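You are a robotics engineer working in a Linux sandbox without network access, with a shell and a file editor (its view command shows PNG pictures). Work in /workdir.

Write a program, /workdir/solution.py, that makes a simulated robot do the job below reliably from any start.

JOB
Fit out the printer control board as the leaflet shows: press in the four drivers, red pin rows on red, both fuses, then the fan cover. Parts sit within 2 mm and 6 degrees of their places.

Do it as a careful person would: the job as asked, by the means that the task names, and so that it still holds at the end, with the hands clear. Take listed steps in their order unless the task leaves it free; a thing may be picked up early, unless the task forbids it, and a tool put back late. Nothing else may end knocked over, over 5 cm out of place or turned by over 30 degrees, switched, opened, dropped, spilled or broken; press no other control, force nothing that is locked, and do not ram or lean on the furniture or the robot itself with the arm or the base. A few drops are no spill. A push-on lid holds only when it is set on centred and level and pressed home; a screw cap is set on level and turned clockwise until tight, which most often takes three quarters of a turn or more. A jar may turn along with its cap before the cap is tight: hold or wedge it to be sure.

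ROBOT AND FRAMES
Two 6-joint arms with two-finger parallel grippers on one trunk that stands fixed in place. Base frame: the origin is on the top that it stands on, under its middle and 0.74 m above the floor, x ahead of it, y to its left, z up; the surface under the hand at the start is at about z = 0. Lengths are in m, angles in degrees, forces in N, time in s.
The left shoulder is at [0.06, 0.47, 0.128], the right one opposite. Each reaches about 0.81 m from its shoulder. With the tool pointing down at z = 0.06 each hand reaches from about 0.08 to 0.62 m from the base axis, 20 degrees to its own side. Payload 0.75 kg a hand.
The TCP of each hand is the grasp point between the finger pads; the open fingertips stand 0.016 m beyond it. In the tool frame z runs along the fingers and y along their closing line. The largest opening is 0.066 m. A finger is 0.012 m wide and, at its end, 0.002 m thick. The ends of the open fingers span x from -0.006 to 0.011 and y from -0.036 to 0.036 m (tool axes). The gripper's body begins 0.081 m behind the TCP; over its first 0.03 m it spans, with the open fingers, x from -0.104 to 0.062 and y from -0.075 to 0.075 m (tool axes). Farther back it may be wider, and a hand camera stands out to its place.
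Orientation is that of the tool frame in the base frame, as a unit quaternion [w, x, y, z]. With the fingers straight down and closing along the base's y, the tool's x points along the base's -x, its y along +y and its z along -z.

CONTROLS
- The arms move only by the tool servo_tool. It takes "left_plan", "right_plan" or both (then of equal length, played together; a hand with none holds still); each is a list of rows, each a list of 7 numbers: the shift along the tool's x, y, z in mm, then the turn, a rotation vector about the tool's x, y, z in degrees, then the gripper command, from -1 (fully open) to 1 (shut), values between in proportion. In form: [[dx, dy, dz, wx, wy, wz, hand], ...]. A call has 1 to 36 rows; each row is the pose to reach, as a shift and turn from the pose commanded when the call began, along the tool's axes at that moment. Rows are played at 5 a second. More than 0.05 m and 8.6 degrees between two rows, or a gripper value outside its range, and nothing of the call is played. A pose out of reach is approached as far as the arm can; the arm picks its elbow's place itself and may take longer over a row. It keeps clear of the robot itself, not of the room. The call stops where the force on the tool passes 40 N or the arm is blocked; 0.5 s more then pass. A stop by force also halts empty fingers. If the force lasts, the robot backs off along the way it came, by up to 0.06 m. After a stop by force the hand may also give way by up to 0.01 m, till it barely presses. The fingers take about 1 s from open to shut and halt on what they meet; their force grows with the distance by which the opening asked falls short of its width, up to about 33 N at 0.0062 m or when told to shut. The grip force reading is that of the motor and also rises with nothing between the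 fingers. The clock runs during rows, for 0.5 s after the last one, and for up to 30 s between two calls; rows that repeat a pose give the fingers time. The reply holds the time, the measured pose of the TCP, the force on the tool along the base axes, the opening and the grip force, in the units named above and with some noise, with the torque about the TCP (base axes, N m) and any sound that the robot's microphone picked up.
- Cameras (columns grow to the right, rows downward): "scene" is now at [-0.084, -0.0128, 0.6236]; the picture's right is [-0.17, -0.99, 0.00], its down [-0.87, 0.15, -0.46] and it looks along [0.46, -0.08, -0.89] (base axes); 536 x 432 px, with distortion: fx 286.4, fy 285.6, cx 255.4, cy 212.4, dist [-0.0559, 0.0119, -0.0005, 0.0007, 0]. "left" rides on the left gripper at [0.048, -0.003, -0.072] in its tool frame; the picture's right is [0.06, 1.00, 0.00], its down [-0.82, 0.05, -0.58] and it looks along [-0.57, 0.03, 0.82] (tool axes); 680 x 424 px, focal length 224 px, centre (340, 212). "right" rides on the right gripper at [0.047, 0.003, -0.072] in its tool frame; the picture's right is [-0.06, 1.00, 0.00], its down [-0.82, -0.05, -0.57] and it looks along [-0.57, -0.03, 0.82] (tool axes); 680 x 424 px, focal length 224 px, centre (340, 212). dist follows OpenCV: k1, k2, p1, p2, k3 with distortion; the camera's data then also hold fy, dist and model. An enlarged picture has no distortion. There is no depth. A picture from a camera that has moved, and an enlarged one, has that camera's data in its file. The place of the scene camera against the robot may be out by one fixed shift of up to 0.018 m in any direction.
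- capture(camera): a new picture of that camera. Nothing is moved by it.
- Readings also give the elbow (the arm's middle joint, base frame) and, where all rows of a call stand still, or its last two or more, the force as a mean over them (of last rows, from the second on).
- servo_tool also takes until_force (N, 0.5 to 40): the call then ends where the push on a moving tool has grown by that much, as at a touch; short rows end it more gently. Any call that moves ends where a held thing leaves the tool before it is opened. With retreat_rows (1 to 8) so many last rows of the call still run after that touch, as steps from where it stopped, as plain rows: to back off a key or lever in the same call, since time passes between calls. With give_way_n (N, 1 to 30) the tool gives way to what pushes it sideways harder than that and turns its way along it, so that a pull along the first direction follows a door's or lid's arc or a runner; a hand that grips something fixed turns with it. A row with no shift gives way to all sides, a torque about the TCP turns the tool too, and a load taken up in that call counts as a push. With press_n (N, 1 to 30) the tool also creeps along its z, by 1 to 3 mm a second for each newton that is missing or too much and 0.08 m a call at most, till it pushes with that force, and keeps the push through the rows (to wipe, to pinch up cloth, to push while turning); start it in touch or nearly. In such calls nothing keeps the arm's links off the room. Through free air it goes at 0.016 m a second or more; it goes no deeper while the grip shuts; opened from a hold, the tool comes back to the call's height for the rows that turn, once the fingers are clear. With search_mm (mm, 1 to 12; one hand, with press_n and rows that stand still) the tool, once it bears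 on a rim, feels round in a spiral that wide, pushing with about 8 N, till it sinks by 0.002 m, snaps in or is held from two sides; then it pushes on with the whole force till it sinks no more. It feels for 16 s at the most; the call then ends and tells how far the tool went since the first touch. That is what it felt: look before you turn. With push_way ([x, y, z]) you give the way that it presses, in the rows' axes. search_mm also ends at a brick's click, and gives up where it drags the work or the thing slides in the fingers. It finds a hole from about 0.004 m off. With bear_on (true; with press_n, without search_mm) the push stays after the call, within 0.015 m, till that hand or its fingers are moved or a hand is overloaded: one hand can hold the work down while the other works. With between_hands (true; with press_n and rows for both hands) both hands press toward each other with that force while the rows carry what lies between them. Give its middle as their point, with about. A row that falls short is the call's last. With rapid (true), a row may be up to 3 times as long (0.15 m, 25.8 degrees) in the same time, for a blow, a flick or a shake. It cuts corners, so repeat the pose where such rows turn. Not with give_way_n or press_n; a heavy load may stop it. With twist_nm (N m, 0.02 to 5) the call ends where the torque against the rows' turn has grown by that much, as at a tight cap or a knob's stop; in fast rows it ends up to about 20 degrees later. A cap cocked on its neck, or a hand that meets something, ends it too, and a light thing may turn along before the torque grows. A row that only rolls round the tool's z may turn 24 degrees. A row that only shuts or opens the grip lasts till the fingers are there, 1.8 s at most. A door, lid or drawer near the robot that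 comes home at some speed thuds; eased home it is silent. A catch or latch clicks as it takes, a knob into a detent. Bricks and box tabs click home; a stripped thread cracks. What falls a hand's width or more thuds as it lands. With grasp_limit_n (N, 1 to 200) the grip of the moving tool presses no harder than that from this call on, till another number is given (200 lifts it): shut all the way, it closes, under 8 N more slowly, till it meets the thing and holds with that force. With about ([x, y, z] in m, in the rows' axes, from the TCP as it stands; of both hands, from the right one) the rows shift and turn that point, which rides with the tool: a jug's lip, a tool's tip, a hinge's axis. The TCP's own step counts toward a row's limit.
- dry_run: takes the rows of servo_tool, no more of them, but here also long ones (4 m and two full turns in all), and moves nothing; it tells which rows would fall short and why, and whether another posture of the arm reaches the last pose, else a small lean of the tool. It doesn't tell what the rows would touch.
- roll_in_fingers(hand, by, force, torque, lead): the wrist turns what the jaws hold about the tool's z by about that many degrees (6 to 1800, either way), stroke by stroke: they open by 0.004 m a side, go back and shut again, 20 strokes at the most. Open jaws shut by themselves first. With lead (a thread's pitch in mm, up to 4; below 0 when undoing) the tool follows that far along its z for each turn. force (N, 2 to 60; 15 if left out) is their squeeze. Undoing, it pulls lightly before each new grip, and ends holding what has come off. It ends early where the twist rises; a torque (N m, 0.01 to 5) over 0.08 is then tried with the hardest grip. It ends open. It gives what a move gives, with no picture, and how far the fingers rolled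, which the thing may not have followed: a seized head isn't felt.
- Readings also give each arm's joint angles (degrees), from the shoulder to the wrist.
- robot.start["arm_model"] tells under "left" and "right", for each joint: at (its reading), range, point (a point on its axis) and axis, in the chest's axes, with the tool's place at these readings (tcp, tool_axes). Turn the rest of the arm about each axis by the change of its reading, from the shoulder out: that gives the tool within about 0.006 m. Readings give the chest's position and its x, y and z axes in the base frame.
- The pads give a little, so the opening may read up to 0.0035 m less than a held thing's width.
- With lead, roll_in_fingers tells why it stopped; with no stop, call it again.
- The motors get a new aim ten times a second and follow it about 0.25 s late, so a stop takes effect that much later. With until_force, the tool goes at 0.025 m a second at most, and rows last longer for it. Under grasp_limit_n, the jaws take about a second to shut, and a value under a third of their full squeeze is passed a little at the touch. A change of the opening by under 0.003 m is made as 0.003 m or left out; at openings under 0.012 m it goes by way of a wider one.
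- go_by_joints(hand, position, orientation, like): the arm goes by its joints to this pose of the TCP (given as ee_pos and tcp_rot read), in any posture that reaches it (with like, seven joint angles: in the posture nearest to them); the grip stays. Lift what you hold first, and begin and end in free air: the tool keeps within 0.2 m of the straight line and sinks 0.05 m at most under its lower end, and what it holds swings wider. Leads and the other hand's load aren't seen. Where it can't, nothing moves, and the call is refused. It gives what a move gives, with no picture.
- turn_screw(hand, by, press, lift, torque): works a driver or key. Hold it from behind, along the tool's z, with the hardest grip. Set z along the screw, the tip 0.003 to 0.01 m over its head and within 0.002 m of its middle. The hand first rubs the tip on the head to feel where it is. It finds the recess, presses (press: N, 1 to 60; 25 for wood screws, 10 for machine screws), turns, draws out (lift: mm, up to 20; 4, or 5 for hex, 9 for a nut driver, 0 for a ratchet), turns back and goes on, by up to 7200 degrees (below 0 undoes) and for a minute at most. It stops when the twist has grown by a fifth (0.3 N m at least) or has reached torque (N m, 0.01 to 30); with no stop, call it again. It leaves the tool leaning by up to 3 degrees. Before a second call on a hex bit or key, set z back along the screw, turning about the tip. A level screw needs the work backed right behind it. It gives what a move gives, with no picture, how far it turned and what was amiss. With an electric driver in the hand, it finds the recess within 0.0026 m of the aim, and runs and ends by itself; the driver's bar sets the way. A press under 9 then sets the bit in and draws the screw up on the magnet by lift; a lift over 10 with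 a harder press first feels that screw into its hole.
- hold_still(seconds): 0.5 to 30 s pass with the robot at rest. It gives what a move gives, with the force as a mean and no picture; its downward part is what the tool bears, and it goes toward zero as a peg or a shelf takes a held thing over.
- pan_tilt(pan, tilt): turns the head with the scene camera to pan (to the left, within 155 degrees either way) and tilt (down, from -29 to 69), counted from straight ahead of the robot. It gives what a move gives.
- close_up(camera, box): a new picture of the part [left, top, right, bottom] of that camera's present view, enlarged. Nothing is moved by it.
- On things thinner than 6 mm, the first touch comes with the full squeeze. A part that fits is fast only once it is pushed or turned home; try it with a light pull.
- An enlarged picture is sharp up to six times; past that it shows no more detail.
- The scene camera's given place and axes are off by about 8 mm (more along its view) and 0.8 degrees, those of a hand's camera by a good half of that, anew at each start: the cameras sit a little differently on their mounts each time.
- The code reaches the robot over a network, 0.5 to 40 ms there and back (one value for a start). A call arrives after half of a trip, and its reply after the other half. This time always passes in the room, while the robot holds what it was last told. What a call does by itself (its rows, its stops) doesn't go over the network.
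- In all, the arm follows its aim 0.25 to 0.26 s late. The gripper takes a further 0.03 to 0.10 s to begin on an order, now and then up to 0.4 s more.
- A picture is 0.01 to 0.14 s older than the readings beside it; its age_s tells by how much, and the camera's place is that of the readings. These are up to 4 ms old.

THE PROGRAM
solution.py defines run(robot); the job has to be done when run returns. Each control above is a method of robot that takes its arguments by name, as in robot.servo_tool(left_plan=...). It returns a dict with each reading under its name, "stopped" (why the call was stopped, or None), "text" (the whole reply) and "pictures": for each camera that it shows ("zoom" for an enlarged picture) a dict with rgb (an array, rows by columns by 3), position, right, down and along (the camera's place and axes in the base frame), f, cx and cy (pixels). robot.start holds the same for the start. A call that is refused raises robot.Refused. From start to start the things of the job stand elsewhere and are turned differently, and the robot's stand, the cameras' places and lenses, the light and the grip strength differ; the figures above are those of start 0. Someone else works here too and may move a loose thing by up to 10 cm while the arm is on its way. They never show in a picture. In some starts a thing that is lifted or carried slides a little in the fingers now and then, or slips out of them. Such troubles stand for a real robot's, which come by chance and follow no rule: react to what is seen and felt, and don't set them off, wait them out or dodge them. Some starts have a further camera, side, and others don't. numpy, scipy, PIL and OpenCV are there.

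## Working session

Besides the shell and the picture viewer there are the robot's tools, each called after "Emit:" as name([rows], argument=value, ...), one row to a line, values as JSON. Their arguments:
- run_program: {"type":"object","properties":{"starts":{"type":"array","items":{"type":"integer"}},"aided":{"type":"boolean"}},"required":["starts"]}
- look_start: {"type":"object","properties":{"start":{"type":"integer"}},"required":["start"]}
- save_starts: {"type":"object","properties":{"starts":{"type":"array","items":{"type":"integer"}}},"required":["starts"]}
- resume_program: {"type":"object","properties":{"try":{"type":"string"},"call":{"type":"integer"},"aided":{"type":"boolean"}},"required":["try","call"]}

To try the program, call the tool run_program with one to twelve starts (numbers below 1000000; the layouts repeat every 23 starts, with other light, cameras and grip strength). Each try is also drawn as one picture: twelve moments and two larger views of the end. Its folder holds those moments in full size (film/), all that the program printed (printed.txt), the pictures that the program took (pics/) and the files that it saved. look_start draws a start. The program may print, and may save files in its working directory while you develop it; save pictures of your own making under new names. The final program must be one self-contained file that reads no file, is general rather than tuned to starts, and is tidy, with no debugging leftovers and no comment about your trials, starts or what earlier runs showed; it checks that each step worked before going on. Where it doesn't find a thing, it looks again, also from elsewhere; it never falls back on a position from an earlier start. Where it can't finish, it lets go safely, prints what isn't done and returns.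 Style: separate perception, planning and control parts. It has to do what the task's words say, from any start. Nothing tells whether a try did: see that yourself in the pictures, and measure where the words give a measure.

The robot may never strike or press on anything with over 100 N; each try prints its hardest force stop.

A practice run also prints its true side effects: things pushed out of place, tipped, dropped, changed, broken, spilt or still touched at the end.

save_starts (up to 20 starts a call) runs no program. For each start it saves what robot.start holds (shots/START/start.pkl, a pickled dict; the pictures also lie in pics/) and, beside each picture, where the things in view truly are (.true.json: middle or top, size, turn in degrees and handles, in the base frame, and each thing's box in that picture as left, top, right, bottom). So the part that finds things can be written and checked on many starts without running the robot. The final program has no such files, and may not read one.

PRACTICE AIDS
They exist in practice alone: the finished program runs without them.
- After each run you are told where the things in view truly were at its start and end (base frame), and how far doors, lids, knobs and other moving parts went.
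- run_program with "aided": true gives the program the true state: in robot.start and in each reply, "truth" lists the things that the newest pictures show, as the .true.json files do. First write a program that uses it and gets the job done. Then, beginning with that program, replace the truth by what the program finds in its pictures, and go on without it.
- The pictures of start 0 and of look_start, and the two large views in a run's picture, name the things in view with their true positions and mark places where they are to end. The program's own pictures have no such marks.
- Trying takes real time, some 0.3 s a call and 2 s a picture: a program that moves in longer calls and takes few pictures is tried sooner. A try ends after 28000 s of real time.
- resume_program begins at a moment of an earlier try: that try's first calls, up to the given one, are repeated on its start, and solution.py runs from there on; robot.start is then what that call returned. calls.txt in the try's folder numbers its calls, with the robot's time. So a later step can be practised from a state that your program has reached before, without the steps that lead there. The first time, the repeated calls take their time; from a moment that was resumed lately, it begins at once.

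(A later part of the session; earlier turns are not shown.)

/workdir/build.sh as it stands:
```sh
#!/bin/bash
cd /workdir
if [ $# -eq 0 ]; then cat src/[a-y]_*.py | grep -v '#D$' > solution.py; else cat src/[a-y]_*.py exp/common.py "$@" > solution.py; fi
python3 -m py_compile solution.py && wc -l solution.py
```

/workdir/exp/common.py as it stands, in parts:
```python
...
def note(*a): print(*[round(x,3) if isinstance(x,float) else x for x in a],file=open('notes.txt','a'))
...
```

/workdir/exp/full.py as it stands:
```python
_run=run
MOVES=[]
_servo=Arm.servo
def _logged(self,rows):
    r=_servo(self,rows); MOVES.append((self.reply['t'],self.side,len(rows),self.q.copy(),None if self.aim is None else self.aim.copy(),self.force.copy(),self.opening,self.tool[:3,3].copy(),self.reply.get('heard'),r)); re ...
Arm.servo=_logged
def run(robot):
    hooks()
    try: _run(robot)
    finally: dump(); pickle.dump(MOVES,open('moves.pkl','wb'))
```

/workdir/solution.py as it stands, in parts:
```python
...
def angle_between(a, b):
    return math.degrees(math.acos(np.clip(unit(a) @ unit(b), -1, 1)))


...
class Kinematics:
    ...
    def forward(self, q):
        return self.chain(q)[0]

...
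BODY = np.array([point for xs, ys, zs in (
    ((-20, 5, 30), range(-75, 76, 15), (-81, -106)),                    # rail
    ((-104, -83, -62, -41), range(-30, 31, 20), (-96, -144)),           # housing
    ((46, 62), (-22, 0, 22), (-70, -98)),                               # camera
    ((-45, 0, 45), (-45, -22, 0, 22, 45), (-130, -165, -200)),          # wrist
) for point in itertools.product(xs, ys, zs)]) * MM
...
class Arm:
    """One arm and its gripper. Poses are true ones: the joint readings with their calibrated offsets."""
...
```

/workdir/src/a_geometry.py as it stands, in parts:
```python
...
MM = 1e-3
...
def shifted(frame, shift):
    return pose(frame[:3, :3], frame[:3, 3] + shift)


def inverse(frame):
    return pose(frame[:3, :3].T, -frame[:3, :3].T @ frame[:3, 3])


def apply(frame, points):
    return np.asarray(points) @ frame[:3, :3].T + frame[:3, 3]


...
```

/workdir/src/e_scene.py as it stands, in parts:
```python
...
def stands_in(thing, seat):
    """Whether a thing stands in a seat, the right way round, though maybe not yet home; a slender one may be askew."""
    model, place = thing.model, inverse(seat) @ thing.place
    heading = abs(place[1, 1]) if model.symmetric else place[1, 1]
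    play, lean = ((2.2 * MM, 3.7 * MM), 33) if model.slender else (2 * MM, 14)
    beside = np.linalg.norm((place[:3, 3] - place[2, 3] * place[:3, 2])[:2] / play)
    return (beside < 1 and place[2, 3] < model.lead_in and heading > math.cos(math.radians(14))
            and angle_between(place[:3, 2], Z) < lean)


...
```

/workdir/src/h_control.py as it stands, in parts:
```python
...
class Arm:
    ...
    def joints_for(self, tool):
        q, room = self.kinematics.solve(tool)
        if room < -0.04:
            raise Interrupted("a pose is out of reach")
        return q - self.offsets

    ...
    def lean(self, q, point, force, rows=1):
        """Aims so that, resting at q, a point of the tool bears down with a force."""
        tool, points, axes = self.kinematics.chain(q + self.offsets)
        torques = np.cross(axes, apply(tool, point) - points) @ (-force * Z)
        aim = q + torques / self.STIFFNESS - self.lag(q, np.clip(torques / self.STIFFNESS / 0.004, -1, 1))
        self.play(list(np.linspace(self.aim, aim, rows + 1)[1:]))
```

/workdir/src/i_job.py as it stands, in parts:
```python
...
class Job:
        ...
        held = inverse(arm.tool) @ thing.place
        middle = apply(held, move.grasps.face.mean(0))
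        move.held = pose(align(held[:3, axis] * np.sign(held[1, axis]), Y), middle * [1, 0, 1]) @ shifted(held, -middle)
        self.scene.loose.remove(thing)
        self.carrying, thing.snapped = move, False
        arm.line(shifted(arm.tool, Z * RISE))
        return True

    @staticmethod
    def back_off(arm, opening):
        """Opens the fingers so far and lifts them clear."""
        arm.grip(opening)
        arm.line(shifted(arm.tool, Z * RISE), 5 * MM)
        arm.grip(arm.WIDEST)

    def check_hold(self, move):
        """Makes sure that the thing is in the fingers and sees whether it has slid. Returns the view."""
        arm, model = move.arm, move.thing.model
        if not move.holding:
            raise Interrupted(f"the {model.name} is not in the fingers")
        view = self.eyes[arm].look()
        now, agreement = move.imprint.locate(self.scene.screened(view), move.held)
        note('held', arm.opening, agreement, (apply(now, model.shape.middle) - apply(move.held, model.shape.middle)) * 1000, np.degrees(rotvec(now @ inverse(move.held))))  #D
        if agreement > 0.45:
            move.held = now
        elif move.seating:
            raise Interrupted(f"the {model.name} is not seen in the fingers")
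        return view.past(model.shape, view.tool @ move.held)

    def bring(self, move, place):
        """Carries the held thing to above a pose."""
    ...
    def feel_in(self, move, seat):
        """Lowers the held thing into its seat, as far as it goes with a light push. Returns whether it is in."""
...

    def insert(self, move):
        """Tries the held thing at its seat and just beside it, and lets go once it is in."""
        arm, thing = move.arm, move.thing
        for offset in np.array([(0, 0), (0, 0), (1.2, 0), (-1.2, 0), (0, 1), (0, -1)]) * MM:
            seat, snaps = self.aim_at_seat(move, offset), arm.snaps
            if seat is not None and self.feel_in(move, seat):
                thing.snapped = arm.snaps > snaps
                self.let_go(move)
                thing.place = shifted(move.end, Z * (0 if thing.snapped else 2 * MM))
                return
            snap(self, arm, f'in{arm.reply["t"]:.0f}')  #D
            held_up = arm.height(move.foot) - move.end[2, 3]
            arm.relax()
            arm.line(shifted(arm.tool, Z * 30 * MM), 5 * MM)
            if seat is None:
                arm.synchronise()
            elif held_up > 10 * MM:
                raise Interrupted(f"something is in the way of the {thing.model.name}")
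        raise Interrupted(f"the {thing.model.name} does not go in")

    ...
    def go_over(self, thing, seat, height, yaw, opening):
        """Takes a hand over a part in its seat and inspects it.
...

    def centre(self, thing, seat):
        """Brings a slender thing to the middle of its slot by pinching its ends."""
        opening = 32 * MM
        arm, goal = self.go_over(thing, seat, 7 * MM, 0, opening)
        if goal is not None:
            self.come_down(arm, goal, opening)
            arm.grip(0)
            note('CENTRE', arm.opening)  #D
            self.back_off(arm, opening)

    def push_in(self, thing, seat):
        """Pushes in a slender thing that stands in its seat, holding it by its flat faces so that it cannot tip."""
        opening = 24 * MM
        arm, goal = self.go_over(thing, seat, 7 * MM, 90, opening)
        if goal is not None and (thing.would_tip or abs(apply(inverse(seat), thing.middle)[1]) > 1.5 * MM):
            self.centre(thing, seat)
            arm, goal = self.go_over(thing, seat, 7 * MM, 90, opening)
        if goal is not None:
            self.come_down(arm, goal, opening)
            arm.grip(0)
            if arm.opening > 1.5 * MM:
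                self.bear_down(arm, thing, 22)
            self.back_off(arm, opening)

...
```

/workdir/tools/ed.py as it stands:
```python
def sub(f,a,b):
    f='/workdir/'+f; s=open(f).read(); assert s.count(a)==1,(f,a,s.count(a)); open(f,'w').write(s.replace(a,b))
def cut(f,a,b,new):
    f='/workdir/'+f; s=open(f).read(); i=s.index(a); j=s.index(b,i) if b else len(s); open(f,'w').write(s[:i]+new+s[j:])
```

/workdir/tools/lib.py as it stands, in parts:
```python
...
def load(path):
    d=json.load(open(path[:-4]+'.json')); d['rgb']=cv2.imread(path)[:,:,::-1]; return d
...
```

```bash
cd /workdir && cp -r src src_bak11 && python3 - <<'E'
exec(open('/workdir/tools/ed.py').read())
cut('src/i_job.py','    def centre(self, thing, seat):','    def push_in(','')
sub('src/i_job.py','''        if goal is not None and (thing.would_tip or abs(apply(inverse(seat), thing.middle)[1]) > 1.5 * MM):
            self.centre(thing, seat)
            arm, goal = self.go_over(thing, seat, 7 * MM, 90, opening)
''','')
sub('src/e_scene.py','''    play, lean = ((2.2 * MM, 3.7 * MM), 33) if model.slender else (2 * MM, 14)
    beside = np.linalg.norm((place[:3, 3] - place[2, 3] * place[:3, 2])[:2] / play)
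    return (beside < 1 and place[2, 3] < model.lead_in and heading > math.cos(math.radians(14))
''','''    play, lean = (2.3 * MM, 33) if model.slender else (2 * MM, 14)
    beside = np.linalg.norm((place[:3, 3] - place[2, 3] * place[:3, 2])[:2])
    return (beside < play and place[2, 3] < model.lead_in and heading > math.cos(math.radians(14))
''')
sub('src/i_job.py','''    def insert(self, move):
''','''    @staticmethod
    def push_home(move):
        """Pushes the held thing, which stands in its seat, ever harder till it is heard to snap home."""
        arm, snaps = move.arm, move.arm.snaps
        q = arm.joints_for(shifted(arm.tool, -2 * MM * Z))
        steps = [apply(arm.tool, move.foot)]  #D
        for force in range(5, 16, 2):
            arm.lean(q, move.foot, force)
            steps.append(apply(arm.tool, move.foot))  #D
            if arm.snaps > snaps:
                break
        note('HOME', force, arm.snaps > snaps, (np.array(steps)[1:, 2] - steps[0][2]) * 1000, (steps[-1] - steps[0]) * 1000, arm.force, arm.reply['t'])  #D

    def insert(self, move):
''')
sub('src/i_job.py','''            if seat is not None and self.feel_in(move, seat):
                thing.snapped''','''            if seat is not None and self.feel_in(move, seat):
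                if thing.model.slender and arm.snaps == snaps:      # it might tip if it were let go half in
                    self.push_home(move)
                thing.snapped''')
E
./build.sh exp/full.py; cat tools/brief.py | head -30
```

```text
2346 solution.py
import sys,glob,re
for run in sys.argv[1:]:
    for d in sorted(glob.glob(f'/workdir/runs/{run}*')):
        try: L=open(d+'/notes.txt').read().splitlines()
        except: print(d,'no notes'); continue
        picks=sum(l.startswith('pick miss') for l in L); ins=[l for l in L if l.startswith('insert')]
        done=[l for l in L if l.startswith('DONE')]
        print('==',d.split('/')[-1],'picks',picks,'inserts',len(ins),'presses',sum(l.startswith('press') for l in L),'done',len(done),done[-1].split()[-1] if done else '', 'doubts',sum(l.startswith('doubt') for l in L))
        for i,l in enumerate(L):
            if l.startswith('TROUBLE') or l.startswith('PICK'):
                j=max([k for k in range(i) if ' cost ' in L[k] or L[k].startswith('DONE')] or [0])
                print('  ',i+1,l.replace('; the commanded pose is now the measured one','')[:130],'|',L[j][:90],'|',L[i-1][:12])
            elif l.startswith('survey [\''): print('  ',i+1,l[:l.index(']')+1])
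```

Emit:
run_program(starts=[200,201,202,203,204,205,206,207])

```text
start 200: the program ran to its end; ended at 1065 s after 870 calls; force stops 0; side effects: none; picture: runs/058_start200/film.png
truly, at the start (base frame, m): white motor driver middle [0.327, -0.183, 0.008], turned 49.0 degrees; green motor driver middle [0.392, -0.094, 0.008], turned -134.0 degrees; blue blade fuse middle [0.416, -0.152, 0.002], turned -83.0 degrees; fan cover middle [0.401, 0.163, 0.024], turned 166.0 degrees; fuse holder middle [0.235, -0.148, 0.006], turned -90.0 degrees; yellow air duct middle [0.364, 0.281, 0.011], turned -90.0 degrees; green air duct middle [0.42, 0.291, 0.011], turned -90.0 degrees; control board leaflet middle [0.622, 0.022, 0.133], turned -88.0 degrees; fan shroud middle [0.39, 0.36, 0.023], turned -90.0 degrees; carriage front plate middle [0.27, 0.375, 0.014], turned -90.0 degrees; hot end middle [0.403, 0.425, 0.011], turned -90.0 degrees; hot end clamp middle [0.425, 0.49, 0.013], turned -90.0 degrees; wheel spacer middle [0.217, 0.499, 0.005], turned 90.0 degrees
truly, at the end (base frame, m): white motor driver middle [0.328, 0.068, 0.025], turned -90.0 degrees; white motor driver middle [0.328, 0.036, 0.025], turned -90.0 degrees; purple motor driver middle [0.328, 0.004, 0.025], turned -90.0 degrees; green motor driver middle [0.328, -0.028, 0.025], turned -90.0 degrees; red blade fuse middle [0.276, 0.065, 0.022], turned 90.0 degrees; fan cover middle [0.328, 0.02, 0.034], turned 90.0 degrees; carriage front plate middle [0.27, 0.375, 0.014], turned -90.0 degrees; fan shroud middle [0.39, 0.36, 0.023], turned -90.0 degrees; yellow air duct middle [0.364, 0.281, 0.011], turned -90.0 degrees; green air duct middle [0.42, 0.291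, 0.011], turned -90.0 degrees; fuse holder middle [0.235, -0.148, 0.006], turned -90.0 degrees; print head leaflet middle [0.618, 0.565, 0.133], turned -90.0 degrees
All parts are pressed home.

start 201: the program ran to its end; ended at 1039 s after 847 calls; force stops 0; side effects: none; picture: runs/058_start201/film.png
truly, at the start (base frame, m): white motor driver middle [0.152, -0.006, 0.008], turned 113.0 degrees; white motor driver middle [0.44, -0.105, 0.008], turned -72.0 degrees; purple motor driver middle [0.432, -0.032, 0.008], turned -136.0 degrees; green motor driver middle [0.308, -0.265, 0.008], turned 13.0 degrees; red blade fuse middle [0.219, -0.089, 0.002], turned -165.0 degrees; blue blade fuse middle [0.314, -0.165, 0.002], turned -23.0 degrees; fan cover middle [0.358, 0.131, 0.024], turned 1.0 degrees; fuse holder middle [0.235, -0.198, 0.006], turned -90.0 degrees; yellow air duct middle [0.364, 0.231, 0.011], turned -90.0 degrees; green air duct middle [0.42, 0.241, 0.011], turned -90.0 degrees; fan shroud middle [0.39, 0.31, 0.023], turned -90.0 degrees; carriage front plate middle [0.27, 0.325, 0.014], turned -90.0 degrees; hot end middle [0.403, 0.375, 0.011], turned -90.0 degrees; control board leaflet middle [0.602, -0.09, 0.133], turned -83.0 degrees; hot end clamp middle [0.425, 0.44, 0.013], turned -90.0 degrees; wheel spacer middle [0.217, 0.449, 0.005], turned 90.0 degrees
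truly, at the end (base frame, m): white motor driver middle [0.328, 0.018, 0.025], turned -90.0 degrees; white motor driver middle [0.328, -0.014, 0.025], turned -90.0 degrees; purple motor driver middle [0.328, -0.046, 0.025], turned -90.0 degrees; red blade fuse middle [0.276, 0.015, 0.022], turned 90.0 degrees; blue blade fuse middle [0.276, -0.025, 0.022], turned 89.0 degrees; fan cover middle [0.328, -0.03, 0.034], turned 90.0 degrees; wheel spacer middle [0.217, 0.449, 0.005], turned 90.0 degrees; carriage front plate middle [0.27, 0.325, 0.014], turned -90.0 degrees; carriage back plate middle [0.31, 0.515, 0.027], turned -90.0 degrees; wheel spacer middle [0.217, 0.493, 0.005], turned 90.0 degrees; hot end middle [0.403, 0.375, 0.011], turned -90.0 degrees; wheel spacer middle [0.217, 0.537, 0.005], turned 90.0 degrees; hot end clamp middle [0.425, 0.44, 0.013], turned -90.0 degrees; fan shroud middle [0.39, 0.31, 0.023], turned -90.0 degrees; wheel spacer middle [0.217, 0.581, 0.005], turned 90.0 degrees; hot end fan middle [0.425, 0.515, 0.005], turned -90.0 degrees
All parts are pressed home.

start 202: the program ran to its end; ended at 1281 s after 1080 calls; force stops 0; side effects: none; picture: runs/058_start202/film.png
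truly, at the start (base frame, m): white motor driver middle [0.452, -0.093, 0.008], turned 179.0 degrees; white motor driver middle [0.069, -0.205, 0.008], turned 129.0 degrees; purple motor driver middle [0.294, -0.184, 0.008], turned -83.0 degrees; green motor driver middle [0.419, -0.193, 0.008], turned 43.0 degrees; red blade fuse middle [0.113, -0.11, 0.002], turned -113.0 degrees; blue blade fuse middle [0.223, -0.342, 0.002], turned 151.0 degrees; fan cover middle [0.362, 0.084, 0.024], turned 149.0 degrees; yellow air duct middle [0.364, 0.231, 0.011], turned -90.0 degrees; green air duct middle [0.42, 0.241, 0.011], turned -90.0 degrees; control board leaflet middle [0.615, -0.03, 0.133], turned -89.0 degrees; fan shroud middle [0.39, 0.31, 0.023], turned -90.0 degrees; fuse holder middle [0.235, -0.198, 0.006], turned -90.0 degrees; carriage front plate middle [0.27, 0.325, 0.014], turned -90.0 degrees; hot end middle [0.403, 0.375, 0.011], turned -90.0 degrees; hot end clamp middle [0.425, 0.44, 0.013], turned -90.0 degrees; wheel spacer middle [0.217, 0.449, 0.005], turned 90.0 degrees
truly, at the end (base frame, m): red blade fuse middle [0.276, 0.015, 0.022], turned -89.0 degrees; blue blade fuse middle [0.276, -0.025, 0.023], turned 89.0 degrees; fan cover middle [0.328, -0.03, 0.034], turned -90.0 degrees; wheel spacer middle [0.217, 0.449, 0.005], turned 90.0 degrees; carriage front plate middle [0.27, 0.325, 0.014], turned -90.0 degrees; wheel spacer middle [0.217, 0.493, 0.005], turned 90.0 degrees; carriage back plate middle [0.31, 0.515, 0.027], turned -90.0 degrees; wheel spacer middle [0.217, 0.537, 0.005], turned 90.0 degrees; hot end middle [0.403, 0.375, 0.011], turned -90.0 degrees; hot end clamp middle [0.425, 0.44, 0.013], turned -90.0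 degrees; fan shroud middle [0.39, 0.31, 0.023], turned -90.0 degrees; wheel spacer middle [0.217, 0.581, 0.005], turned 90.0 degrees; hot end fan middle [0.425, 0.515, 0.005], turned -90.0 degrees; yellow air duct middle [0.364, 0.231, 0.011], turned -90.0 degrees; fuse holder middle [0.235, -0.198, 0.006], turned -90.0 degrees; green air duct middle [0.42, 0.241, 0.011], turned -90.0 degrees
Looking again: the red fuse is not where it was
All parts are pressed home.

start 203: the program ran to its end; ended at 982 s after 807 calls; force stops 0; side effects: none; picture: runs/058_start203/film.png
truly, at the start (base frame, m): white motor driver middle [0.132, -0.2, 0.008], turned -67.0 degrees; white motor driver middle [0.173, -0.03, 0.008], turned 115.0 degrees; purple motor driver middle [0.174, -0.144, 0.008], turned -20.0 degrees; green motor driver middle [0.313, -0.216, 0.008], turned -86.0 degrees; red blade fuse middle [0.181, 0.056, 0.002], turned 63.0 degrees; blue blade fuse middle [0.189, -0.185, 0.002], turned -36.0 degrees; fan cover middle [0.369, 0.153, 0.024], turned 9.0 degrees; yellow air duct middle [0.364, 0.231, 0.011], turned -90.0 degrees; green air duct middle [0.42, 0.241, 0.011], turned -90.0 degrees; fuse holder middle [0.235, -0.198, 0.006], turned -90.0 degrees; fan shroud middle [0.39, 0.31, 0.023], turned -90.0 degrees; control board leaflet middle [0.619, -0.03, 0.133], turned -90.0 degrees; carriage front plate middle [0.27, 0.325, 0.014], turned -90.0 degrees; hot end middle [0.403, 0.375, 0.011], turned -90.0 degrees; hot end clamp middle [0.425, 0.44, 0.013], turned -90.0 degrees; wheel spacer middle [0.217, 0.449, 0.005], turned 90.0 degrees
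truly, at the end (base frame, m): white motor driver middle [0.328, -0.014, 0.025], turned -90.0 degrees; white motor driver middle [0.328, 0.018, 0.025], turned -90.0 degrees; purple motor driver middle [0.328, -0.046, 0.025], turned -90.0 degrees; red blade fuse middle [0.276, 0.015, 0.022], turned 90.0 degrees; blue blade fuse middle [0.276, -0.025, 0.023], turned 87.0 degrees; fan cover middle [0.328, -0.03, 0.034], turned 90.0 degrees; wheel spacer middle [0.217, 0.449, 0.005], turned 90.0 degrees; wheel spacer middle [0.217, 0.493, 0.005], turned 90.0 degrees; carriage front plate middle [0.27, 0.325, 0.014], turned -90.0 degrees; carriage back plate middle [0.31, 0.515, 0.027], turned -90.0 degrees; wheel spacer middle [0.217, 0.537, 0.005], turned 90.0 degrees; hot end middle [0.403, 0.375, 0.011], turned -90.0 degrees; hot end clamp middle [0.425, 0.44, 0.013], turned -90.0 degrees; fan shroud middle [0.39, 0.31, 0.023], turned -90.0 degrees; wheel spacer middle [0.217, 0.581, 0.005], turned 90.0 degrees; hot end fan middle [0.425, 0.515, 0.005], turned -90.0 degrees
All parts are pressed home.

start 204: the program ran to its end; ended at 1115 s after 928 calls; force stops 0; side effects: none; picture: runs/058_start204/film.png
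truly, at the start (base frame, m): white motor driver middle [0.161, -0.283, 0.008], turned 97.0 degrees; white motor driver middle [0.154, -0.039, 0.008], turned -88.0 degrees; purple motor driver middle [0.084, -0.125, 0.008], turned 134.0 degrees; green motor driver middle [0.153, -0.117, 0.008], turned 33.0 degrees; red blade fuse middle [0.388, -0.163, 0.002], turned -64.0 degrees; blue blade fuse middle [0.271, -0.257, 0.002], turned -39.0 degrees; fan cover middle [0.162, 0.08, 0.024], turned -134.0 degrees; hot end clamp middle [0.425, 0.44, 0.013], turned -90.0 degrees; hot end fan middle [0.425, 0.515, 0.005], turned -90.0 degrees; hot end middle [0.403, 0.375, 0.011], turned -90.0 degrees; carriage back plate middle [0.31, 0.515, 0.027], turned -90.0 degrees; print head leaflet middle [0.619, 0.515, 0.133], turned -90.0 degrees; fan guard middle [0.425, 0.587, 0.004], turned -90.0 degrees; fan shroud middle [0.39, 0.31, 0.023], turned -90.0 degrees; thumb nut middle [0.39, 0.65, 0.007], turned 90.0 degrees; thumb nut middle [0.337, 0.65, 0.007], turned 90.0 degrees
truly, at the end (base frame, m): blue blade fuse middle [0.276, -0.025, 0.022], turned 90.0 degrees; fan cover middle [0.328, -0.03, 0.034], turned -90.0 degrees; carriage front plate middle [0.27, 0.325, 0.014], turned -90.0 degrees; carriage back plate middle [0.31, 0.515, 0.027], turned -90.0 degrees; wheel spacer middle [0.217, 0.537, 0.005], turned 90.0 degrees; hot end middle [0.403, 0.375, 0.011], turned -90.0 degrees; hot end clamp middle [0.425, 0.44, 0.013], turned -90.0 degrees; fan shroud middle [0.39, 0.31, 0.023], turned -90.0 degrees; wheel spacer middle [0.217, 0.581, 0.005], turned 90.0 degrees; hot end fan middle [0.425, 0.515, 0.005], turned -90.0 degrees; yellow air duct middle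 [0.364, 0.231, 0.011], turned -90.0 degrees; fuse holder middle [0.235, -0.198, 0.006], turned -90.0 degrees; carriage wheel middle [0.281, 0.65, 0.005], turned 90.0 degrees; carriage wheel middle [0.225, 0.65, 0.005], turned 90.0 degrees; fan guard middle [0.425, 0.587, 0.004], turned -90.0 degrees; green air duct middle [0.42, 0.241, 0.011], turned -90.0 degrees
All parts are pressed home.

start 205: the program ran to its end; ended at 1096 s after 898 calls; force stops 0; side effects: none; picture: runs/058_start205/film.png
truly, at the start (base frame, m): white motor driver middle [0.156, -0.061, 0.008], turned -104.0 degrees; white motor driver middle [0.119, -0.104, 0.008], turned -119.0 degrees; purple motor driver middle [0.14, -0.156, 0.008], turned -112.0 degrees; green motor driver middle [0.317, -0.155, 0.008], turned 127.0 degrees; red blade fuse middle [0.463, -0.178, 0.002], turned 19.0 degrees; blue blade fuse middle [0.382, -0.179, 0.002], turned -37.0 degrees; fan cover middle [0.232, 0.155, 0.024], turned -157.0 degrees; fuse holder middle [0.235, -0.198, 0.006], turned -90.0 degrees; yellow air duct middle [0.364, 0.231, 0.011], turned -90.0 degrees; control board leaflet middle [0.572, 0.074, 0.133], turned -93.0 degrees; green air duct middle [0.42, 0.241, 0.011], turned -90.0 degrees; fan shroud middle [0.39, 0.31, 0.023], turned -90.0 degrees; carriage front plate middle [0.27, 0.325, 0.014], turned -90.0 degrees; hot end middle [0.403, 0.375, 0.011], turned -90.0 degrees
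truly, at the end (base frame, m): white motor driver middle [0.328, -0.014, 0.025], turned -90.0 degrees; white motor driver middle [0.328, 0.018, 0.025], turned -90.0 degrees; purple motor driver middle [0.328, -0.046, 0.025], turned -90.0 degrees; green motor driver middle [0.328, -0.078, 0.025], turned -90.0 degrees; red blade fuse middle [0.276, 0.015, 0.022], turned 90.0 degrees; blue blade fuse middle [0.276, -0.025, 0.022], turned 90.0 degrees; fan cover middle [0.328, -0.03, 0.034], turned 90.0 degrees; wheel spacer middle [0.217, 0.449, 0.005], turned 90.0 degrees; carriage front plate middle [0.27, 0.325, 0.014], turned -90.0 degrees; wheel spacer middle [0.217, 0.493, 0.005], turned 90.0 degrees; carriage back plate middle [0.31, 0.515, 0.027], turned -90.0 degrees; wheel spacer middle [0.217, 0.537, 0.005], turned 90.0 degrees; hot end middle [0.403, 0.375, 0.011], turned -90.0 degrees; hot end clamp middle [0.425, 0.44, 0.013], turned -90.0 degrees; fan shroud middle [0.39, 0.31, 0.023], turned -90.0 degrees; wheel spacer middle [0.217, 0.581, 0.005], turned 90.0 degrees
All parts are pressed home.

start 206: the program ran to its end; ended at 1018 s after 886 calls; force stops 9, the hardest at 56 N; side effects: fuse blue is still touched; picture: runs/058_start206/film.png
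truly, at the start (base frame, m): white motor driver middle [0.111, -0.052, 0.008], turned 81.0 degrees; white motor driver middle [0.192, -0.074, 0.008], turned -35.0 degrees; purple motor driver middle [0.335, -0.181, 0.008], turned -69.0 degrees; green motor driver middle [0.407, -0.119, 0.008], turned -15.0 degrees; red blade fuse middle [0.277, -0.339, 0.002], turned 121.0 degrees; blue blade fuse middle [0.116, -0.217, 0.002], turned 52.0 degrees; fan cover middle [0.305, 0.115, 0.029], turned -11.0 degrees; hot end clamp middle [0.425, 0.44, 0.013], turned -90.0 degrees; hot end fan middle [0.425, 0.515, 0.005], turned -90.0 degrees; hot end middle [0.403, 0.375, 0.011], turned -90.0 degrees; carriage back plate middle [0.31, 0.515, 0.027], turned -90.0 degrees; fan guard middle [0.425, 0.587, 0.004], turned -90.0 degrees; print head leaflet middle [0.619, 0.515, 0.133], turned -90.0 degrees; fan shroud middle [0.39, 0.31, 0.023], turned -90.0 degrees; thumb nut middle [0.39, 0.65, 0.007], turned 90.0 degrees; wheel spacer middle [0.217, 0.493, 0.005], turned 90.0 degrees
truly, at the end (base frame, m): white motor driver middle [0.328, -0.014, 0.025], turned -90.0 degrees; white motor driver middle [0.328, 0.018, 0.025], turned -90.0 degrees; purple motor driver middle [0.328, -0.046, 0.025], turned -90.0 degrees; green motor driver middle [0.328, -0.078, 0.025], turned -90.0 degrees; red blade fuse middle [0.276, 0.015, 0.022], turned 90.0 degrees; blue blade fuse middle [0.278, -0.419, 0.182], turned 91.0 degrees; fan cover middle [0.252, 0.128, 0.029], turned -10.0 degrees; wheel spacer middle [0.217, 0.449, 0.005], turned 90.0 degrees; carriage front plate middle [0.27, 0.325, 0.014], turned -90.0 degrees; carriage back plate middle [0.31, 0.515, 0.027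], turned -90.0 degrees; wheel spacer middle [0.217, 0.493, 0.005], turned 90.0 degrees; hot end middle [0.403, 0.375, 0.011], turned -90.0 degrees; wheel spacer middle [0.217, 0.537, 0.005], turned 90.0 degrees; hot end clamp middle [0.425, 0.44, 0.013], turned -90.0 degrees; fan shroud middle [0.39, 0.31, 0.023], turned -90.0 degrees; wheel spacer middle [0.217, 0.581, 0.005], turned 90.0 degrees
Looking again: the blue fuse does not go in
Looking again: the right arm stopped: stopped in row 7 (right hand): the force on the tool passed its limit at 46 N (the readings are from after the stop); the commanded pose is now the measured one
Looking again: the right arm stopped: stopped in row 7 (right hand): the force on the tool passed its limit at 56 N (the readings are from after the stop); the commanded pose is now the measured one
Looking again: the right arm stopped: stopped in row 7 (right hand): the force on the tool passed its limit at 49 N (the readings are from after the stop); the commanded pose is now the measured one
Looking again: the right arm stopped: stopped in row 7 (right hand): the force on the tool passed its limit at 48 N (the readings are from after the stop); the commanded pose is now the measured one
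Looking again: the right arm stopped: stopped in row 7 (right hand): the force on the tool passed its limit at 51 N (the readings are from after the stop); the commanded pose is now the measured one
Looking again: the right arm stopped: stopped in row 7 (right hand): the force on the tool passed its limit at 49 N (the readings are from after the stop); the commanded pose is now the measured one
While withdrawing: the right arm stopped: stopped in row 7 (right hand): the force on the tool passed its limit at 56 N (the readings are from after the stop); the commanded pose is now the measured one
While withdrawing: the right arm stopped: stopped in row 7 (right hand): the force on the tool passed its limit at 54 N (the readings are from after the stop); the commanded pose is now the measured one
While withdrawing: the right arm stopped: stopped in row 7 (right hand): the force on the tool passed its limit at 49 N (the readings are from after the stop); the commanded pose is now the measured one
Not done: 15 A fuse, fan cover

start 207: the program ran to its end; ended at 1133 s after 898 calls; force stops 0; side effects: none; picture: runs/058_start207/film.png
truly, at the start (base frame, m): white motor driver middle [0.406, -0.221, 0.008], turned -156.0 degrees; white motor driver middle [0.138, -0.162, 0.008], turned -119.0 degrees; purple motor driver middle [0.329, -0.172, 0.008], turned 161.0 degrees; green motor driver middle [0.407, -0.117, 0.008], turned -51.0 degrees; red blade fuse middle [0.395, -0.185, 0.002], turned -135.0 degrees; blue blade fuse middle [0.292, 0.098, 0.002], turned -90.0 degrees; fan cover middle [0.246, 0.178, 0.024], turned 178.0 degrees; fuse holder middle [0.235, -0.198, 0.006], turned -90.0 degrees; yellow air duct middle [0.364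, 0.231, 0.011], turned -90.0 degrees; green air duct middle [0.42, 0.241, 0.011], turned -90.0 degrees; control board leaflet middle [0.598, -0.006, 0.133], turned -86.0 degrees; fan shroud middle [0.39, 0.31, 0.023], turned -90.0 degrees; carriage front plate middle [0.27, 0.325, 0.014], turned -90.0 degrees; hot end middle [0.403, 0.375, 0.011], turned -90.0 degrees; hot end clamp middle [0.425, 0.44, 0.013], turned -90.0 degrees
truly, at the end (base frame, m): red blade fuse middle [0.276, 0.015, 0.022], turned 90.0 degrees; blue blade fuse middle [0.276, -0.025, 0.022], turned 90.0 degrees; fan cover middle [0.328, -0.03, 0.034], turned -90.0 degrees; carriage front plate middle [0.27, 0.325, 0.014], turned -90.0 degrees; carriage back plate middle [0.31, 0.515, 0.027], turned -90.0 degrees; hot end middle [0.403, 0.375, 0.011], turned -90.0 degrees; hot end clamp middle [0.425, 0.44, 0.013], turned -90.0 degrees; fan shroud middle [0.39, 0.31, 0.023], turned -90.0 degrees; hot end fan middle [0.425, 0.515, 0.005], turned -90.0 degrees; yellow air duct middle [0.364, 0.231, 0.011], turned -90.0 degrees; fuse holder middle [0.235, -0.198, 0.006], turned -90.0 degrees; fan guard middle [0.425, 0.587, 0.004], turned -90.0 degrees; carriage wheel middle [0.281, 0.65, 0.005], turned 90.0 degrees; green air duct middle [0.42, 0.241, 0.011], turned -90.0 degrees; carriage wheel middle [0.225, 0.65, 0.005], turned 90.0 degrees; thumb nut middle [0.337, 0.65, 0.007], turned 90.0 degrees
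Looking again: the white driver is not where it was
All parts are pressed home.
```

```bash
cd /workdir && grep -H "^HOME" runs/058*/notes.txt | cut -c10-200; python3 tools/brief.py 058 | cut -c1-200 | head -40
```

```text
start200/notes.txt:HOME 7 True [-1.88 -4.41] [-1.38 -0.08 -4.41] [ 4.  -6.4 15.4] 773.1
start200/notes.txt:HOME 5 True [-3.21] [-2.66 -0.18 -3.21] [ 2.5  4.2 10.3] 857.6
start201/notes.txt:HOME 7 True [-2.4  -4.44] [-2.02  0.13 -4.44] [ 3.7  5.7 10.7] 803.8
start201/notes.txt:HOME 5 True [-3.01] [-0.51  0.22 -3.01] [ 4.6  6.6 11.1] 886.1
start202/notes.txt:HOME 15 False [ -2.81  -6.73 -14.77 -18.27 -19.73 -19.76] [-18.27  -3.04 -19.76] [ 2.2  8.7 16.7] 868.5
start202/notes.txt:HOME 7 True [-0.95 -4.29] [-2.5  -0.03 -4.29] [ 3.  -4.6 13.8] 1033.9
start202/notes.txt:HOME 7 True [-1.43 -4.49] [-2.69 -0.28 -4.49] [ 4.3  7.1 10.1] 1111.3
start203/notes.txt:HOME 5 True [-3.2] [-0.63 -0.16 -3.2 ] [3.7 5.6 9.5] 706.3
start203/notes.txt:HOME 7 True [-2.18 -3.91] [-1.86  0.07 -3.91] [  4.1 -10.2  13.7] 854.1
start204/notes.txt:HOME 5 True [-2.96] [-0.36  0.14 -2.96] [ 3.5 10.  12. ] 786.7
start204/notes.txt:HOME 7 True [-2.6  -4.35] [-2.76 -0.13 -4.35] [ 3.   4.3 12.1] 917.6
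start205/notes.txt:HOME 5 True [-3.75] [-1.64 -0.02 -3.75] [3.5 5.3 9.5] 796.8
start205/notes.txt:HOME 5 True [-3.57] [-2.04  0.18 -3.57] [ 2.7  2.9 10.2] 884.0
start206/notes.txt:HOME 5 True [-2.91] [-1.    0.24 -2.91] [3.8 3.  8.6] 800.6
start207/notes.txt:HOME 5 True [-3.54] [-0.43 -0.12 -3.54] [ 2.9  6.4 10.7] 883.9
start207/notes.txt:HOME 7 True [-0.82 -4.58] [-1.66 -0.1  -4.58] [ 4.4 -8.8 13.3] 963.6
== 058_start200 picks 0 inserts 7 presses 8 done 7 1052.7 doubts 0
== 058_start201 picks 0 inserts 7 presses 7 done 7 1029.4 doubts 0
   6 PICK WIDTH 0.019 | whD(150,-5,7.5;24,105) left grip0 tilt -33->58 to whD(150,90,12.3;-120,14) cost 2.91 | cover 49.238
== 058_start202 picks 0 inserts 8 presses 7 done 7 1269.5 doubts 2
   139 TROUBLE 885.9 the red fuse is not where it was | reF(329,-379,2.2;60,87) right grip0 tilt -43->44 to SEAT cost 2.95 | HOME 15 Fals
== 058_start203 picks 0 inserts 7 presses 7 done 7 972.4 doubts 0
== 058_start204 picks 0 inserts 7 presses 8 done 7 1103.5 doubts 1
== 058_start205 picks 0 inserts 7 presses 8 done 7 1086.5 doubts 0
   169 PICK STALLED 109.792 21.949 | faC(235,155,24.0;38,90) left grip0 tilt 2->2 to faC(150,80,24.0;20,90) cost 3.05 | cover 109.79
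== 058_start206 picks 0 inserts 11 presses 5 done 5 837.4 doubts 0
   191 TROUBLE 958.1 the blue fuse does not go in | blF(108,-216,2.2;-38,87) right grip0 tilt -43->44 to SEAT cost 2.95 | after [-1.79
   192 TROUBLE 967.4 the right arm stopped: stopped in row 7 (right hand): the force on the tool passed its limit at 46 N (the readings a | blF(108,-216,2.2;-38,87) right grip0 tilt -43->44 to SEAT co
   193 TROUBLE 973.4 the right arm stopped: stopped in row 7 (right hand): the force on the tool passed its limit at 56 N (the readings a | blF(108,-216,2.2;-38,87) right grip0 tilt -43->44 to SEAT co
   194 TROUBLE 979.1 the right arm stopped: stopped in row 7 (right hand): the force on the tool passed its limit at 49 N (the readings a | blF(108,-216,2.2;-38,87) right grip0 tilt -43->44 to SEAT co
   195 TROUBLE 984.8 the right arm stopped: stopped in row 7 (right hand): the force on the tool passed its limit at 48 N (the readings a | blF(108,-216,2.2;-38,87) right grip0 tilt -43->44 to SEAT co
   196 TROUBLE 990.5 the right arm stopped: stopped in row 7 (right hand): the force on the tool passed its limit at 51 N (the readings a | blF(108,-216,2.2;-38,87) right grip0 tilt -43->44 to SEAT co
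   197 TROUBLE 996.2 the right arm stopped: stopped in row 7 (right hand): the force on the tool passed its limit at 49 N (the readings a | blF(108,-216,2.2;-38,87) right grip0 tilt -43->44 to SEAT co
== 058_start207 picks 0 inserts 7 presses 7 done 7 1120.8 doubts 0
   3 TROUBLE 164.8 the white driver is not where it was | whD(140,-162,7.5;151,105) right grip0 tilt -17->-17 to whD(230,-340,7.5;20,105) cost 3.70 | whD(140,-162
```

```bash
cd /workdir && awk '/DONE red fuse/{f=1} f' runs/058_start206/notes.txt | cut -c1-190 | head -70
```

```text
DONE red fuse 837.4
blF(108,-216,2.2;-38,87) right grip0 tilt -43->44 to SEAT cost 2.95
again 0.572 0.459
take 0.73 [0.71 0.71 0.73] [-0.46  0.05 -0.05] [ 0.09  0.02 -0.28]
cover 9.318 12.139 [ 0.11 -0.32 -1.01] 856.8
held 0.018 0.975 [-0.1  -0.49 -0.07] [ 0.06  0.07 -0.32]
held 0.018 0.688 [ 0.01 -0.   -0.02] [ 0.02  0.03 -0.05]
board 0.69 467 [ 0.14 -0.28 -0.21] [ 0.4  -0.17  0.08]
held 0.018 0.745 [-0.03 -0.04  0.05] [ 0.02  0.29 -0.03]
board 0.72 334 [-0.19 -0.37 -0.15] [ 0.32 -0.05  0.11]
miss [0. 0.] 0.235
insert [0. 0. 0.] [0.62 1.18 7.03] [0.62 1.28 7.03] [0.53 1.28 6.94] None
held 0.018 0.722 [-0.06  0.03  0.04] [ 0.   -0.27  0.16]
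board 0.69 467 [ 0.31 -0.33  0.  ] [ 0.35 -0.22  0.07]
held 0.018 0.777 [-0.04 -0.02  0.  ] [ 0.02 -0.09 -0.01]
board 0.75 383 [-0.33 -0.35 -0.37] [ 0.33 -0.07  0.17]
miss [0. 0.] 0.258
insert [0. 0. 0.] [-0.71 -0.28  6.93] [-0.85 -0.29  6.68] [-1.9  -0.3   4.86] None
held 0.018 0.737 [-0.29  0.03 -0.02] [-0.02 -0.18  0.04]
board 0.71 270 [-0.34 -0.03 -0.32] [ 0.32 -0.08  0.06]
after [-1.66 -0.6   5.02] [ 0.15  0.46 -0.48]
held 0.018 0.744 [-0.08 -0.01  0.06] [ 0.01 -0.71  0.19]
board 0.69 479 [ 0.13 -0.32  0.14] [ 0.31 -0.09  0.21]
held 0.018 0.773 [-0.03 -0.02 -0.  ] [ 0.03 -0.31  0.09]
board 0.73 372 [-0.07 -0.41 -0.25] [ 0.32 -0.1   0.19]
miss [1.2 0. ] 0.217
insert [0. 0. 0.] [1.57 0.78 7.22] [1.47 0.85 7.21] [1.35 0.93 6.99] None
held 0.018 0.726 [-0.11  0.04  0.07] [ 0.01 -0.61  0.26]
board 0.68 496 [ 0.32 -0.36  0.05] [ 0.37 -0.14  0.14]
held 0.018 0.757 [ 0.01  0.01 -0.04] [0.01 0.01 0.  ]
board 0.74 357 [-0.36 -0.49 -0.08] [ 0.32 -0.1   0.18]
miss [-1.2  0. ] 0.217
insert [0. 0. 0.] [-1.17 -0.03  6.64] [-1.36 -0.05  6.19] [-1.88  0.02  4.53] None
held 0.018 0.733 [-0.02  0.02 -0.05] [-0.05  0.02  0.15]
board 0.7 262 [-0.29 -0.28 -0.33] [ 0.32 -0.08  0.07]
after [-1.96 -0.15  4.83] [ 0.05  0.82 -0.66]
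held 0.018 0.742 [-0.06 -0.01 -0.04] [-0.01 -0.8   0.11]
board 0.69 490 [ 0.07 -0.41 -0.05] [ 0.33 -0.11  0.2 ]
held 0.018 0.747 [-0.02 -0.01  0.02] [-0.03 -0.04 -0.03]
board 0.72 364 [-0.16 -0.51 -0.36] [ 0.33 -0.08  0.2 ]
miss [0. 1.] 0.076
insert [0. 0. 0.] [-0.47  1.41  6.15] [-0.62  1.39  5.92] [-2.09  0.78  4.55] None
held 0.018 0.603 [-0.71 -0.35 -0.31] [ 0.21 -0.24 -1.33]
board 0.67 243 [-0.38 -0.32 -0.29] [ 0.3  -0.09  0.03]
after [-1.49  0.08  5.18] [-0.91  0.47  0.63]
held 0.018 0.66 [-0.2  -0.02  0.02] [ 0.16 -1.46 -0.66]
board 0.7 504 [-0.13 -0.42  0.04] [ 0.34 -0.21  0.17]
held 0.018 0.666 [-0.05  0.01  0.04] [ 0.15 -0.82 -0.32]
board 0.71 341 [-0.16 -0.41 -0.08] [ 0.3  -0.1   0.14]
miss [ 0. -1.] 0.812
insert [0. 0. 0.] [-1.16  0.12  6.17] [-1.3   0.1   5.96] [-3.82 -0.24  3.9 ] None
held 0.018 0.581 [-0.92  0.2  -0.18] [-0.07 -7.51  0.8 ]
board 0.7 218 [-0.35 -0.22 -0.28] [ 0.29 -0.05  0.08]
after [-1.79 -0.22  4.88] [ 0.54 -7.03 -1.56]
TROUBLE 958.1 the blue fuse does not go in
TROUBLE 967.4 the right arm stopped: stopped in row 7 (right hand): the force on the tool passed its limit at 46 N (the readings are from after the stop); the commanded pose is now the measu
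TROUBLE 973.4 the right arm stopped: stopped in row 7 (right hand): the force on the tool passed its limit at 56 N (the readings are from after the stop); the commanded pose is now the measu
TROUBLE 979.1 the right arm stopped: stopped in row 7 (right hand): the force on the tool passed its limit at 49 N (the readings are from after the stop); the commanded pose is now the measu
TROUBLE 984.8 the right arm stopped: stopped in row 7 (right hand): the force on the tool passed its limit at 48 N (the readings are from after the stop); the commanded pose is now the measu
TROUBLE 990.5 the right arm stopped: stopped in row 7 (right hand): the force on the tool passed its limit at 51 N (the readings are from after the stop); the commanded pose is now the measu
TROUBLE 996.2 the right arm stopped: stopped in row 7 (right hand): the force on the tool passed its limit at 49 N (the readings are from after the stop); the commanded pose is now the measu
```

```bash
cd /workdir && cat tools/mv.py; python3 tools/mv.py 058_start206 952 975 | cut -c1-200; ls runs/058_start206 | grep -v "^seat\|^take" | tr '\n' ' '
```

```text
import pickle,sys,glob,numpy as np
np.set_printoptions(precision=2,suppress=True,linewidth=200)
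M=pickle.load(open(sorted(glob.glob(f'/workdir/runs/{sys.argv[1]}*/moves.pkl'),key=len)[0],'rb')); a,b=float(sys.argv[2]),float(sys.argv[3]); prev=None
for t,side,n,q,aim,f,op,p,heard,st in M:
    if a<=t<=b: print(f'{t:.1f} {side[0]} n{n} tcp',(p*1000).round(1),'dq',np.degrees(q-prev).round(2) if prev is not None else np.degrees(q).round(),'F',f,op,heard or '',(st or '')[:50]); prev=q
952.3 r n1 tcp [257.8 -24.6  43.9] dq [ 81.  29.  93. -45.  57. 108.] F [-2.7 -9.5  8.1] 0.0181  
953.0 r n1 tcp [257.7 -24.7  43.7] dq [-0.01  0.02 -0.03  0.09  0.01  0.13] F [1.7 0.3 8.4] 0.0181  
953.7 r n1 tcp [255.5 -25.   41.8] dq [-0.05 -0.01  0.01  1.03 -0.2   0.  ] F [ 1.9 -1.2  9.5] 0.0182  
955.8 r n1 tcp [255.1 -25.1  41.7] dq [ 0.01 -0.01 -0.03  0.19  0.04 -0.  ] F [-1.  -5.1 -1.1] 0.0181  
958.1 r n9 tcp [255.9 -24.4  71.5] dq [-0.07 -2.63 -2.    1.79  3.43 -3.58] F [ 0.8 -0.1 -5. ] 0.0181  
963.3 r n23 tcp [ 120.1 -224.8   55.9] dq [-44.06 -22.59  53.15 103.21   5.8  -71.31] F [1.1 0.2 4.1] 0.0181  
965.3 r n7 tcp [ 125.5 -220.9   31.2] dq [-0.15  5.28  0.62  3.76 -4.17 -6.3 ] F [-0.1 -0.8  4.9] 0.0181  stopped in row 7 (right hand): the force on the to
966.6 r n4 tcp [ 122.4 -224.7   73.6] dq [ 0.03 -9.72 -1.21 -5.27  5.68 11.61] F [-0.7  0.5 -6.3] 0.0181  
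969.1 r n5 tcp [ 119.7 -226.4   56.5] dq [-0.02  3.92  0.89  1.25 -1.59 -5.15] F [0.4 0.2 4.4] 0.0181  
971.3 r n7 tcp [ 125.3 -221.8   32. ] dq [-0.26  5.72  0.45  3.97 -3.77 -6.69] F [ 1.6 -0.5  6.1] 0.0181  stopped in row 7 (right hand): the force on the to
972.7 r n4 tcp [ 122.7 -225.6   76.3] dq [  0.04 -10.44  -1.22  -5.4    5.61  12.5 ] F [-0.8  1.  -6.2] 0.0181  
calls.txt film film.png in876.png in891.png in904.png in917.png in934.png in954.png log.pkl moves.pkl notes.txt pics printed.txt scene0958.pkl scene0967.pkl scene0973.pkl scene0979.pkl scene0985.pkl scene0990.pkl scene0996.pkl solution.py 
```

```bash
cd /workdir && sed -n 122,146p runs/058_start202/notes.txt | cut -c1-190; echo; grep -h -B3 "^HOME" runs/058*/notes.txt | grep "^after\|^HOME" | cut -c1-80 | paste - - 
```

```text
held 0.018 0.912 [0.   0.   0.05] [-0.03  0.06 -0.13]
down [-0.83  0.63  0.65]
reF(329,-379,2.2;60,87) right grip0 tilt -43->44 to SEAT cost 2.95
again 1.49 0.013
take 0.721 [0.72 0.72 0.72] [0.   0.08 0.22] [-0.05 -0.02 -0.1 ]
cover 9.318 9.919 [-0.34  0.4   0.02] 838.0
held 0.018 0.93 [-0.09 -0.28 -0.1 ] [-0.03  0.11  0.31]
held 0.018 0.862 [ 0.04 -0.04  0.11] [ 0.01 -0.2  -0.01]
board 0.69 507 [-0.26 -0.09 -0.46] [-0.01 -0.28  0.05]
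held 0.018 0.874 [ 0.03  0.01 -0.05] [-0.01  0.31 -0.03]
board 0.73 361 [-0.48 -0.21 -0.68] [-0.09 -0.09  0.07]
miss [0. 0.] 0.276
insert [0. 0. 0.] [-0.06  0.09  5.78] [-0.23 -0.04  4.77] [-2.5  -0.22  2.71] None
held 0.018 0.869 [-1.53  0.11  0.49] [ -0.07 -12.15   0.23]
board 0.68 222 [-0.28 -0.41 -0.14] [-0.05 -0.18  0.06]
after [0.71 0.1  3.02] [  0.6  -10.91  -0.54]
HOME 15 False [ -2.81  -6.73 -14.77 -18.27 -19.73 -19.76] [-18.27  -3.04 -19.76] [ 2.2  8.7 16.7] 868.5
TROUBLE 885.9 the red fuse is not where it was
doubt [314.02 -30.06  12.  ]
survey [] faC(366,85,24.0;-95,90) blF(223,-341,2.2;-120,87) reF(266,13,12.1;-153,95)
reF(266,13,12.1;-153,95) right grip0 tilt -7->1 to reF(150,70,2.2;-120,87) cost 4.61
again 0.796 4.159
take 0.838 [0.84 0.84 0.84] [ 0.2   0.11 -0.17] [-0.04 -0.09  0.19]
cover 34.192 36.155 [-0.25 -0.05 -0.47] 960.7
held 0.018 0.884 [ 0.48 -0.28  0.19] [-0.03 -0.47  0.12]

after [ 0.46 -0.26  3.15] [ 0.51 -1.74  0.61]	HOME 7 True [-1.88 -4.41] [-1.38 -0.08 -4.41] [ 4.  -6.4 15.4] 773.1
after [-1.07 -0.13  3.23] [ 1.05  0.1  -0.23]	HOME 5 True [-3.21] [-2.66 -0.18 -3.21] [ 2.5  4.2 10.3] 857.6
after [0.24 0.13 4.46] [ 0.08 -0.37 -0.14]	HOME 7 True [-2.4  -4.44] [-2.02  0.13 -4.44] [ 3.7  5.7 10.7] 803.8
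after [-1.03 -0.18  3.  ] [ 0.69  0.95 -0.38]	HOME 5 True [-3.01] [-0.51  0.22 -3.01] [ 4.6  6.6 11.1] 886.1
after [0.71 0.1  3.02] [  0.6  -10.91  -0.54]	HOME 15 False [ -2.81  -6.73 -14.77 -18.27 -19.73 -19.76] [-18.27  -3.04 -19.76]
after [0.07 0.15 4.18] [ 0.36 -2.08  0.14]	HOME 7 True [-0.95 -4.29] [-2.5  -0.03 -4.29] [ 3.  -4.6 13.8] 1033.9
after [ 0.02 -0.22  4.38] [-0.5  -0.16 -0.14]	HOME 7 True [-1.43 -4.49] [-2.69 -0.28 -4.49] [ 4.3  7.1 10.1] 1111.3
after [0.69 0.37 3.59] [-0.37 -1.76 -0.29]	HOME 5 True [-3.2] [-0.63 -0.16 -3.2 ] [3.7 5.6 9.5] 706.3
after [-0.25  0.32  3.04] [-0.15  1.61 -0.25]	HOME 7 True [-2.18 -3.91] [-1.86  0.07 -3.91] [  4.1 -10.2  13.7] 854.1
after [0.29 0.16 3.33] [-0.6  -1.85 -0.09]	HOME 5 True [-2.96] [-0.36  0.14 -2.96] [ 3.5 10.  12. ] 786.7
after [-0.9  -0.21  3.67] [-0.15 -0.05 -0.44]	HOME 7 True [-2.6  -4.35] [-2.76 -0.13 -4.35] [ 3.   4.3 12.1] 917.6
after [-0.8   0.02  3.81] [ 1.   -0.12 -0.59]	HOME 5 True [-3.75] [-1.64 -0.02 -3.75] [3.5 5.3 9.5] 796.8
after [0.91 0.02 3.79] [-0.88 -0.48 -0.46]	HOME 5 True [-3.57] [-2.04  0.18 -3.57] [ 2.7  2.9 10.2] 884.0
after [-1.24 -0.49  3.92] [0.51 1.99 0.12]	HOME 5 True [-2.91] [-1.    0.24 -2.91] [3.8 3.  8.6] 800.6
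after [1.14 0.13 3.35] [0.54 1.97 0.  ]	HOME 5 True [-3.54] [-0.43 -0.12 -3.54] [ 2.9  6.4 10.7] 883.9
after [-0.32  0.13  4.11] [-0.88  1.04  0.46]	HOME 7 True [-0.82 -4.58] [-1.66 -0.1  -4.58] [ 4.4 -8.8 13.3] 963.6
```

```bash
cd /workdir && cat > /tmp/chk.py <<'E'
import pickle,numpy as np,sys
sys.argv=['x']
exec(open('/workdir/runs/058_start206/solution.py').read())
S=pickle.load(open('/workdir/runs/058_start206/scene0967.pkl','rb'))
class R: start=S['start']
arm=Arm(R,'right'); arm.offsets=S['arms'][0][1]
M=pickle.load(open('/workdir/runs/058_start206/moves.pkl','rb'))
for t,side,n,q,aim,f,op,p,heard,st in M:
    if abs(t-856.8)<0.3 or abs(t-965.3)<0.2:
        T=arm.kinematics.forward(q+arm.offsets); print(round(t,1),'tilt',angle_between(T[:3,2],-Z),'lowest body',apply(T,BODY)[:,2].min()*1000)
E
python3 /tmp/chk.py
```

```text
856.8 tilt 43.42741957757169 lowest body 11.035843297198738
965.3 tilt 55.639746879895405 lowest body -0.8056583501263661
```

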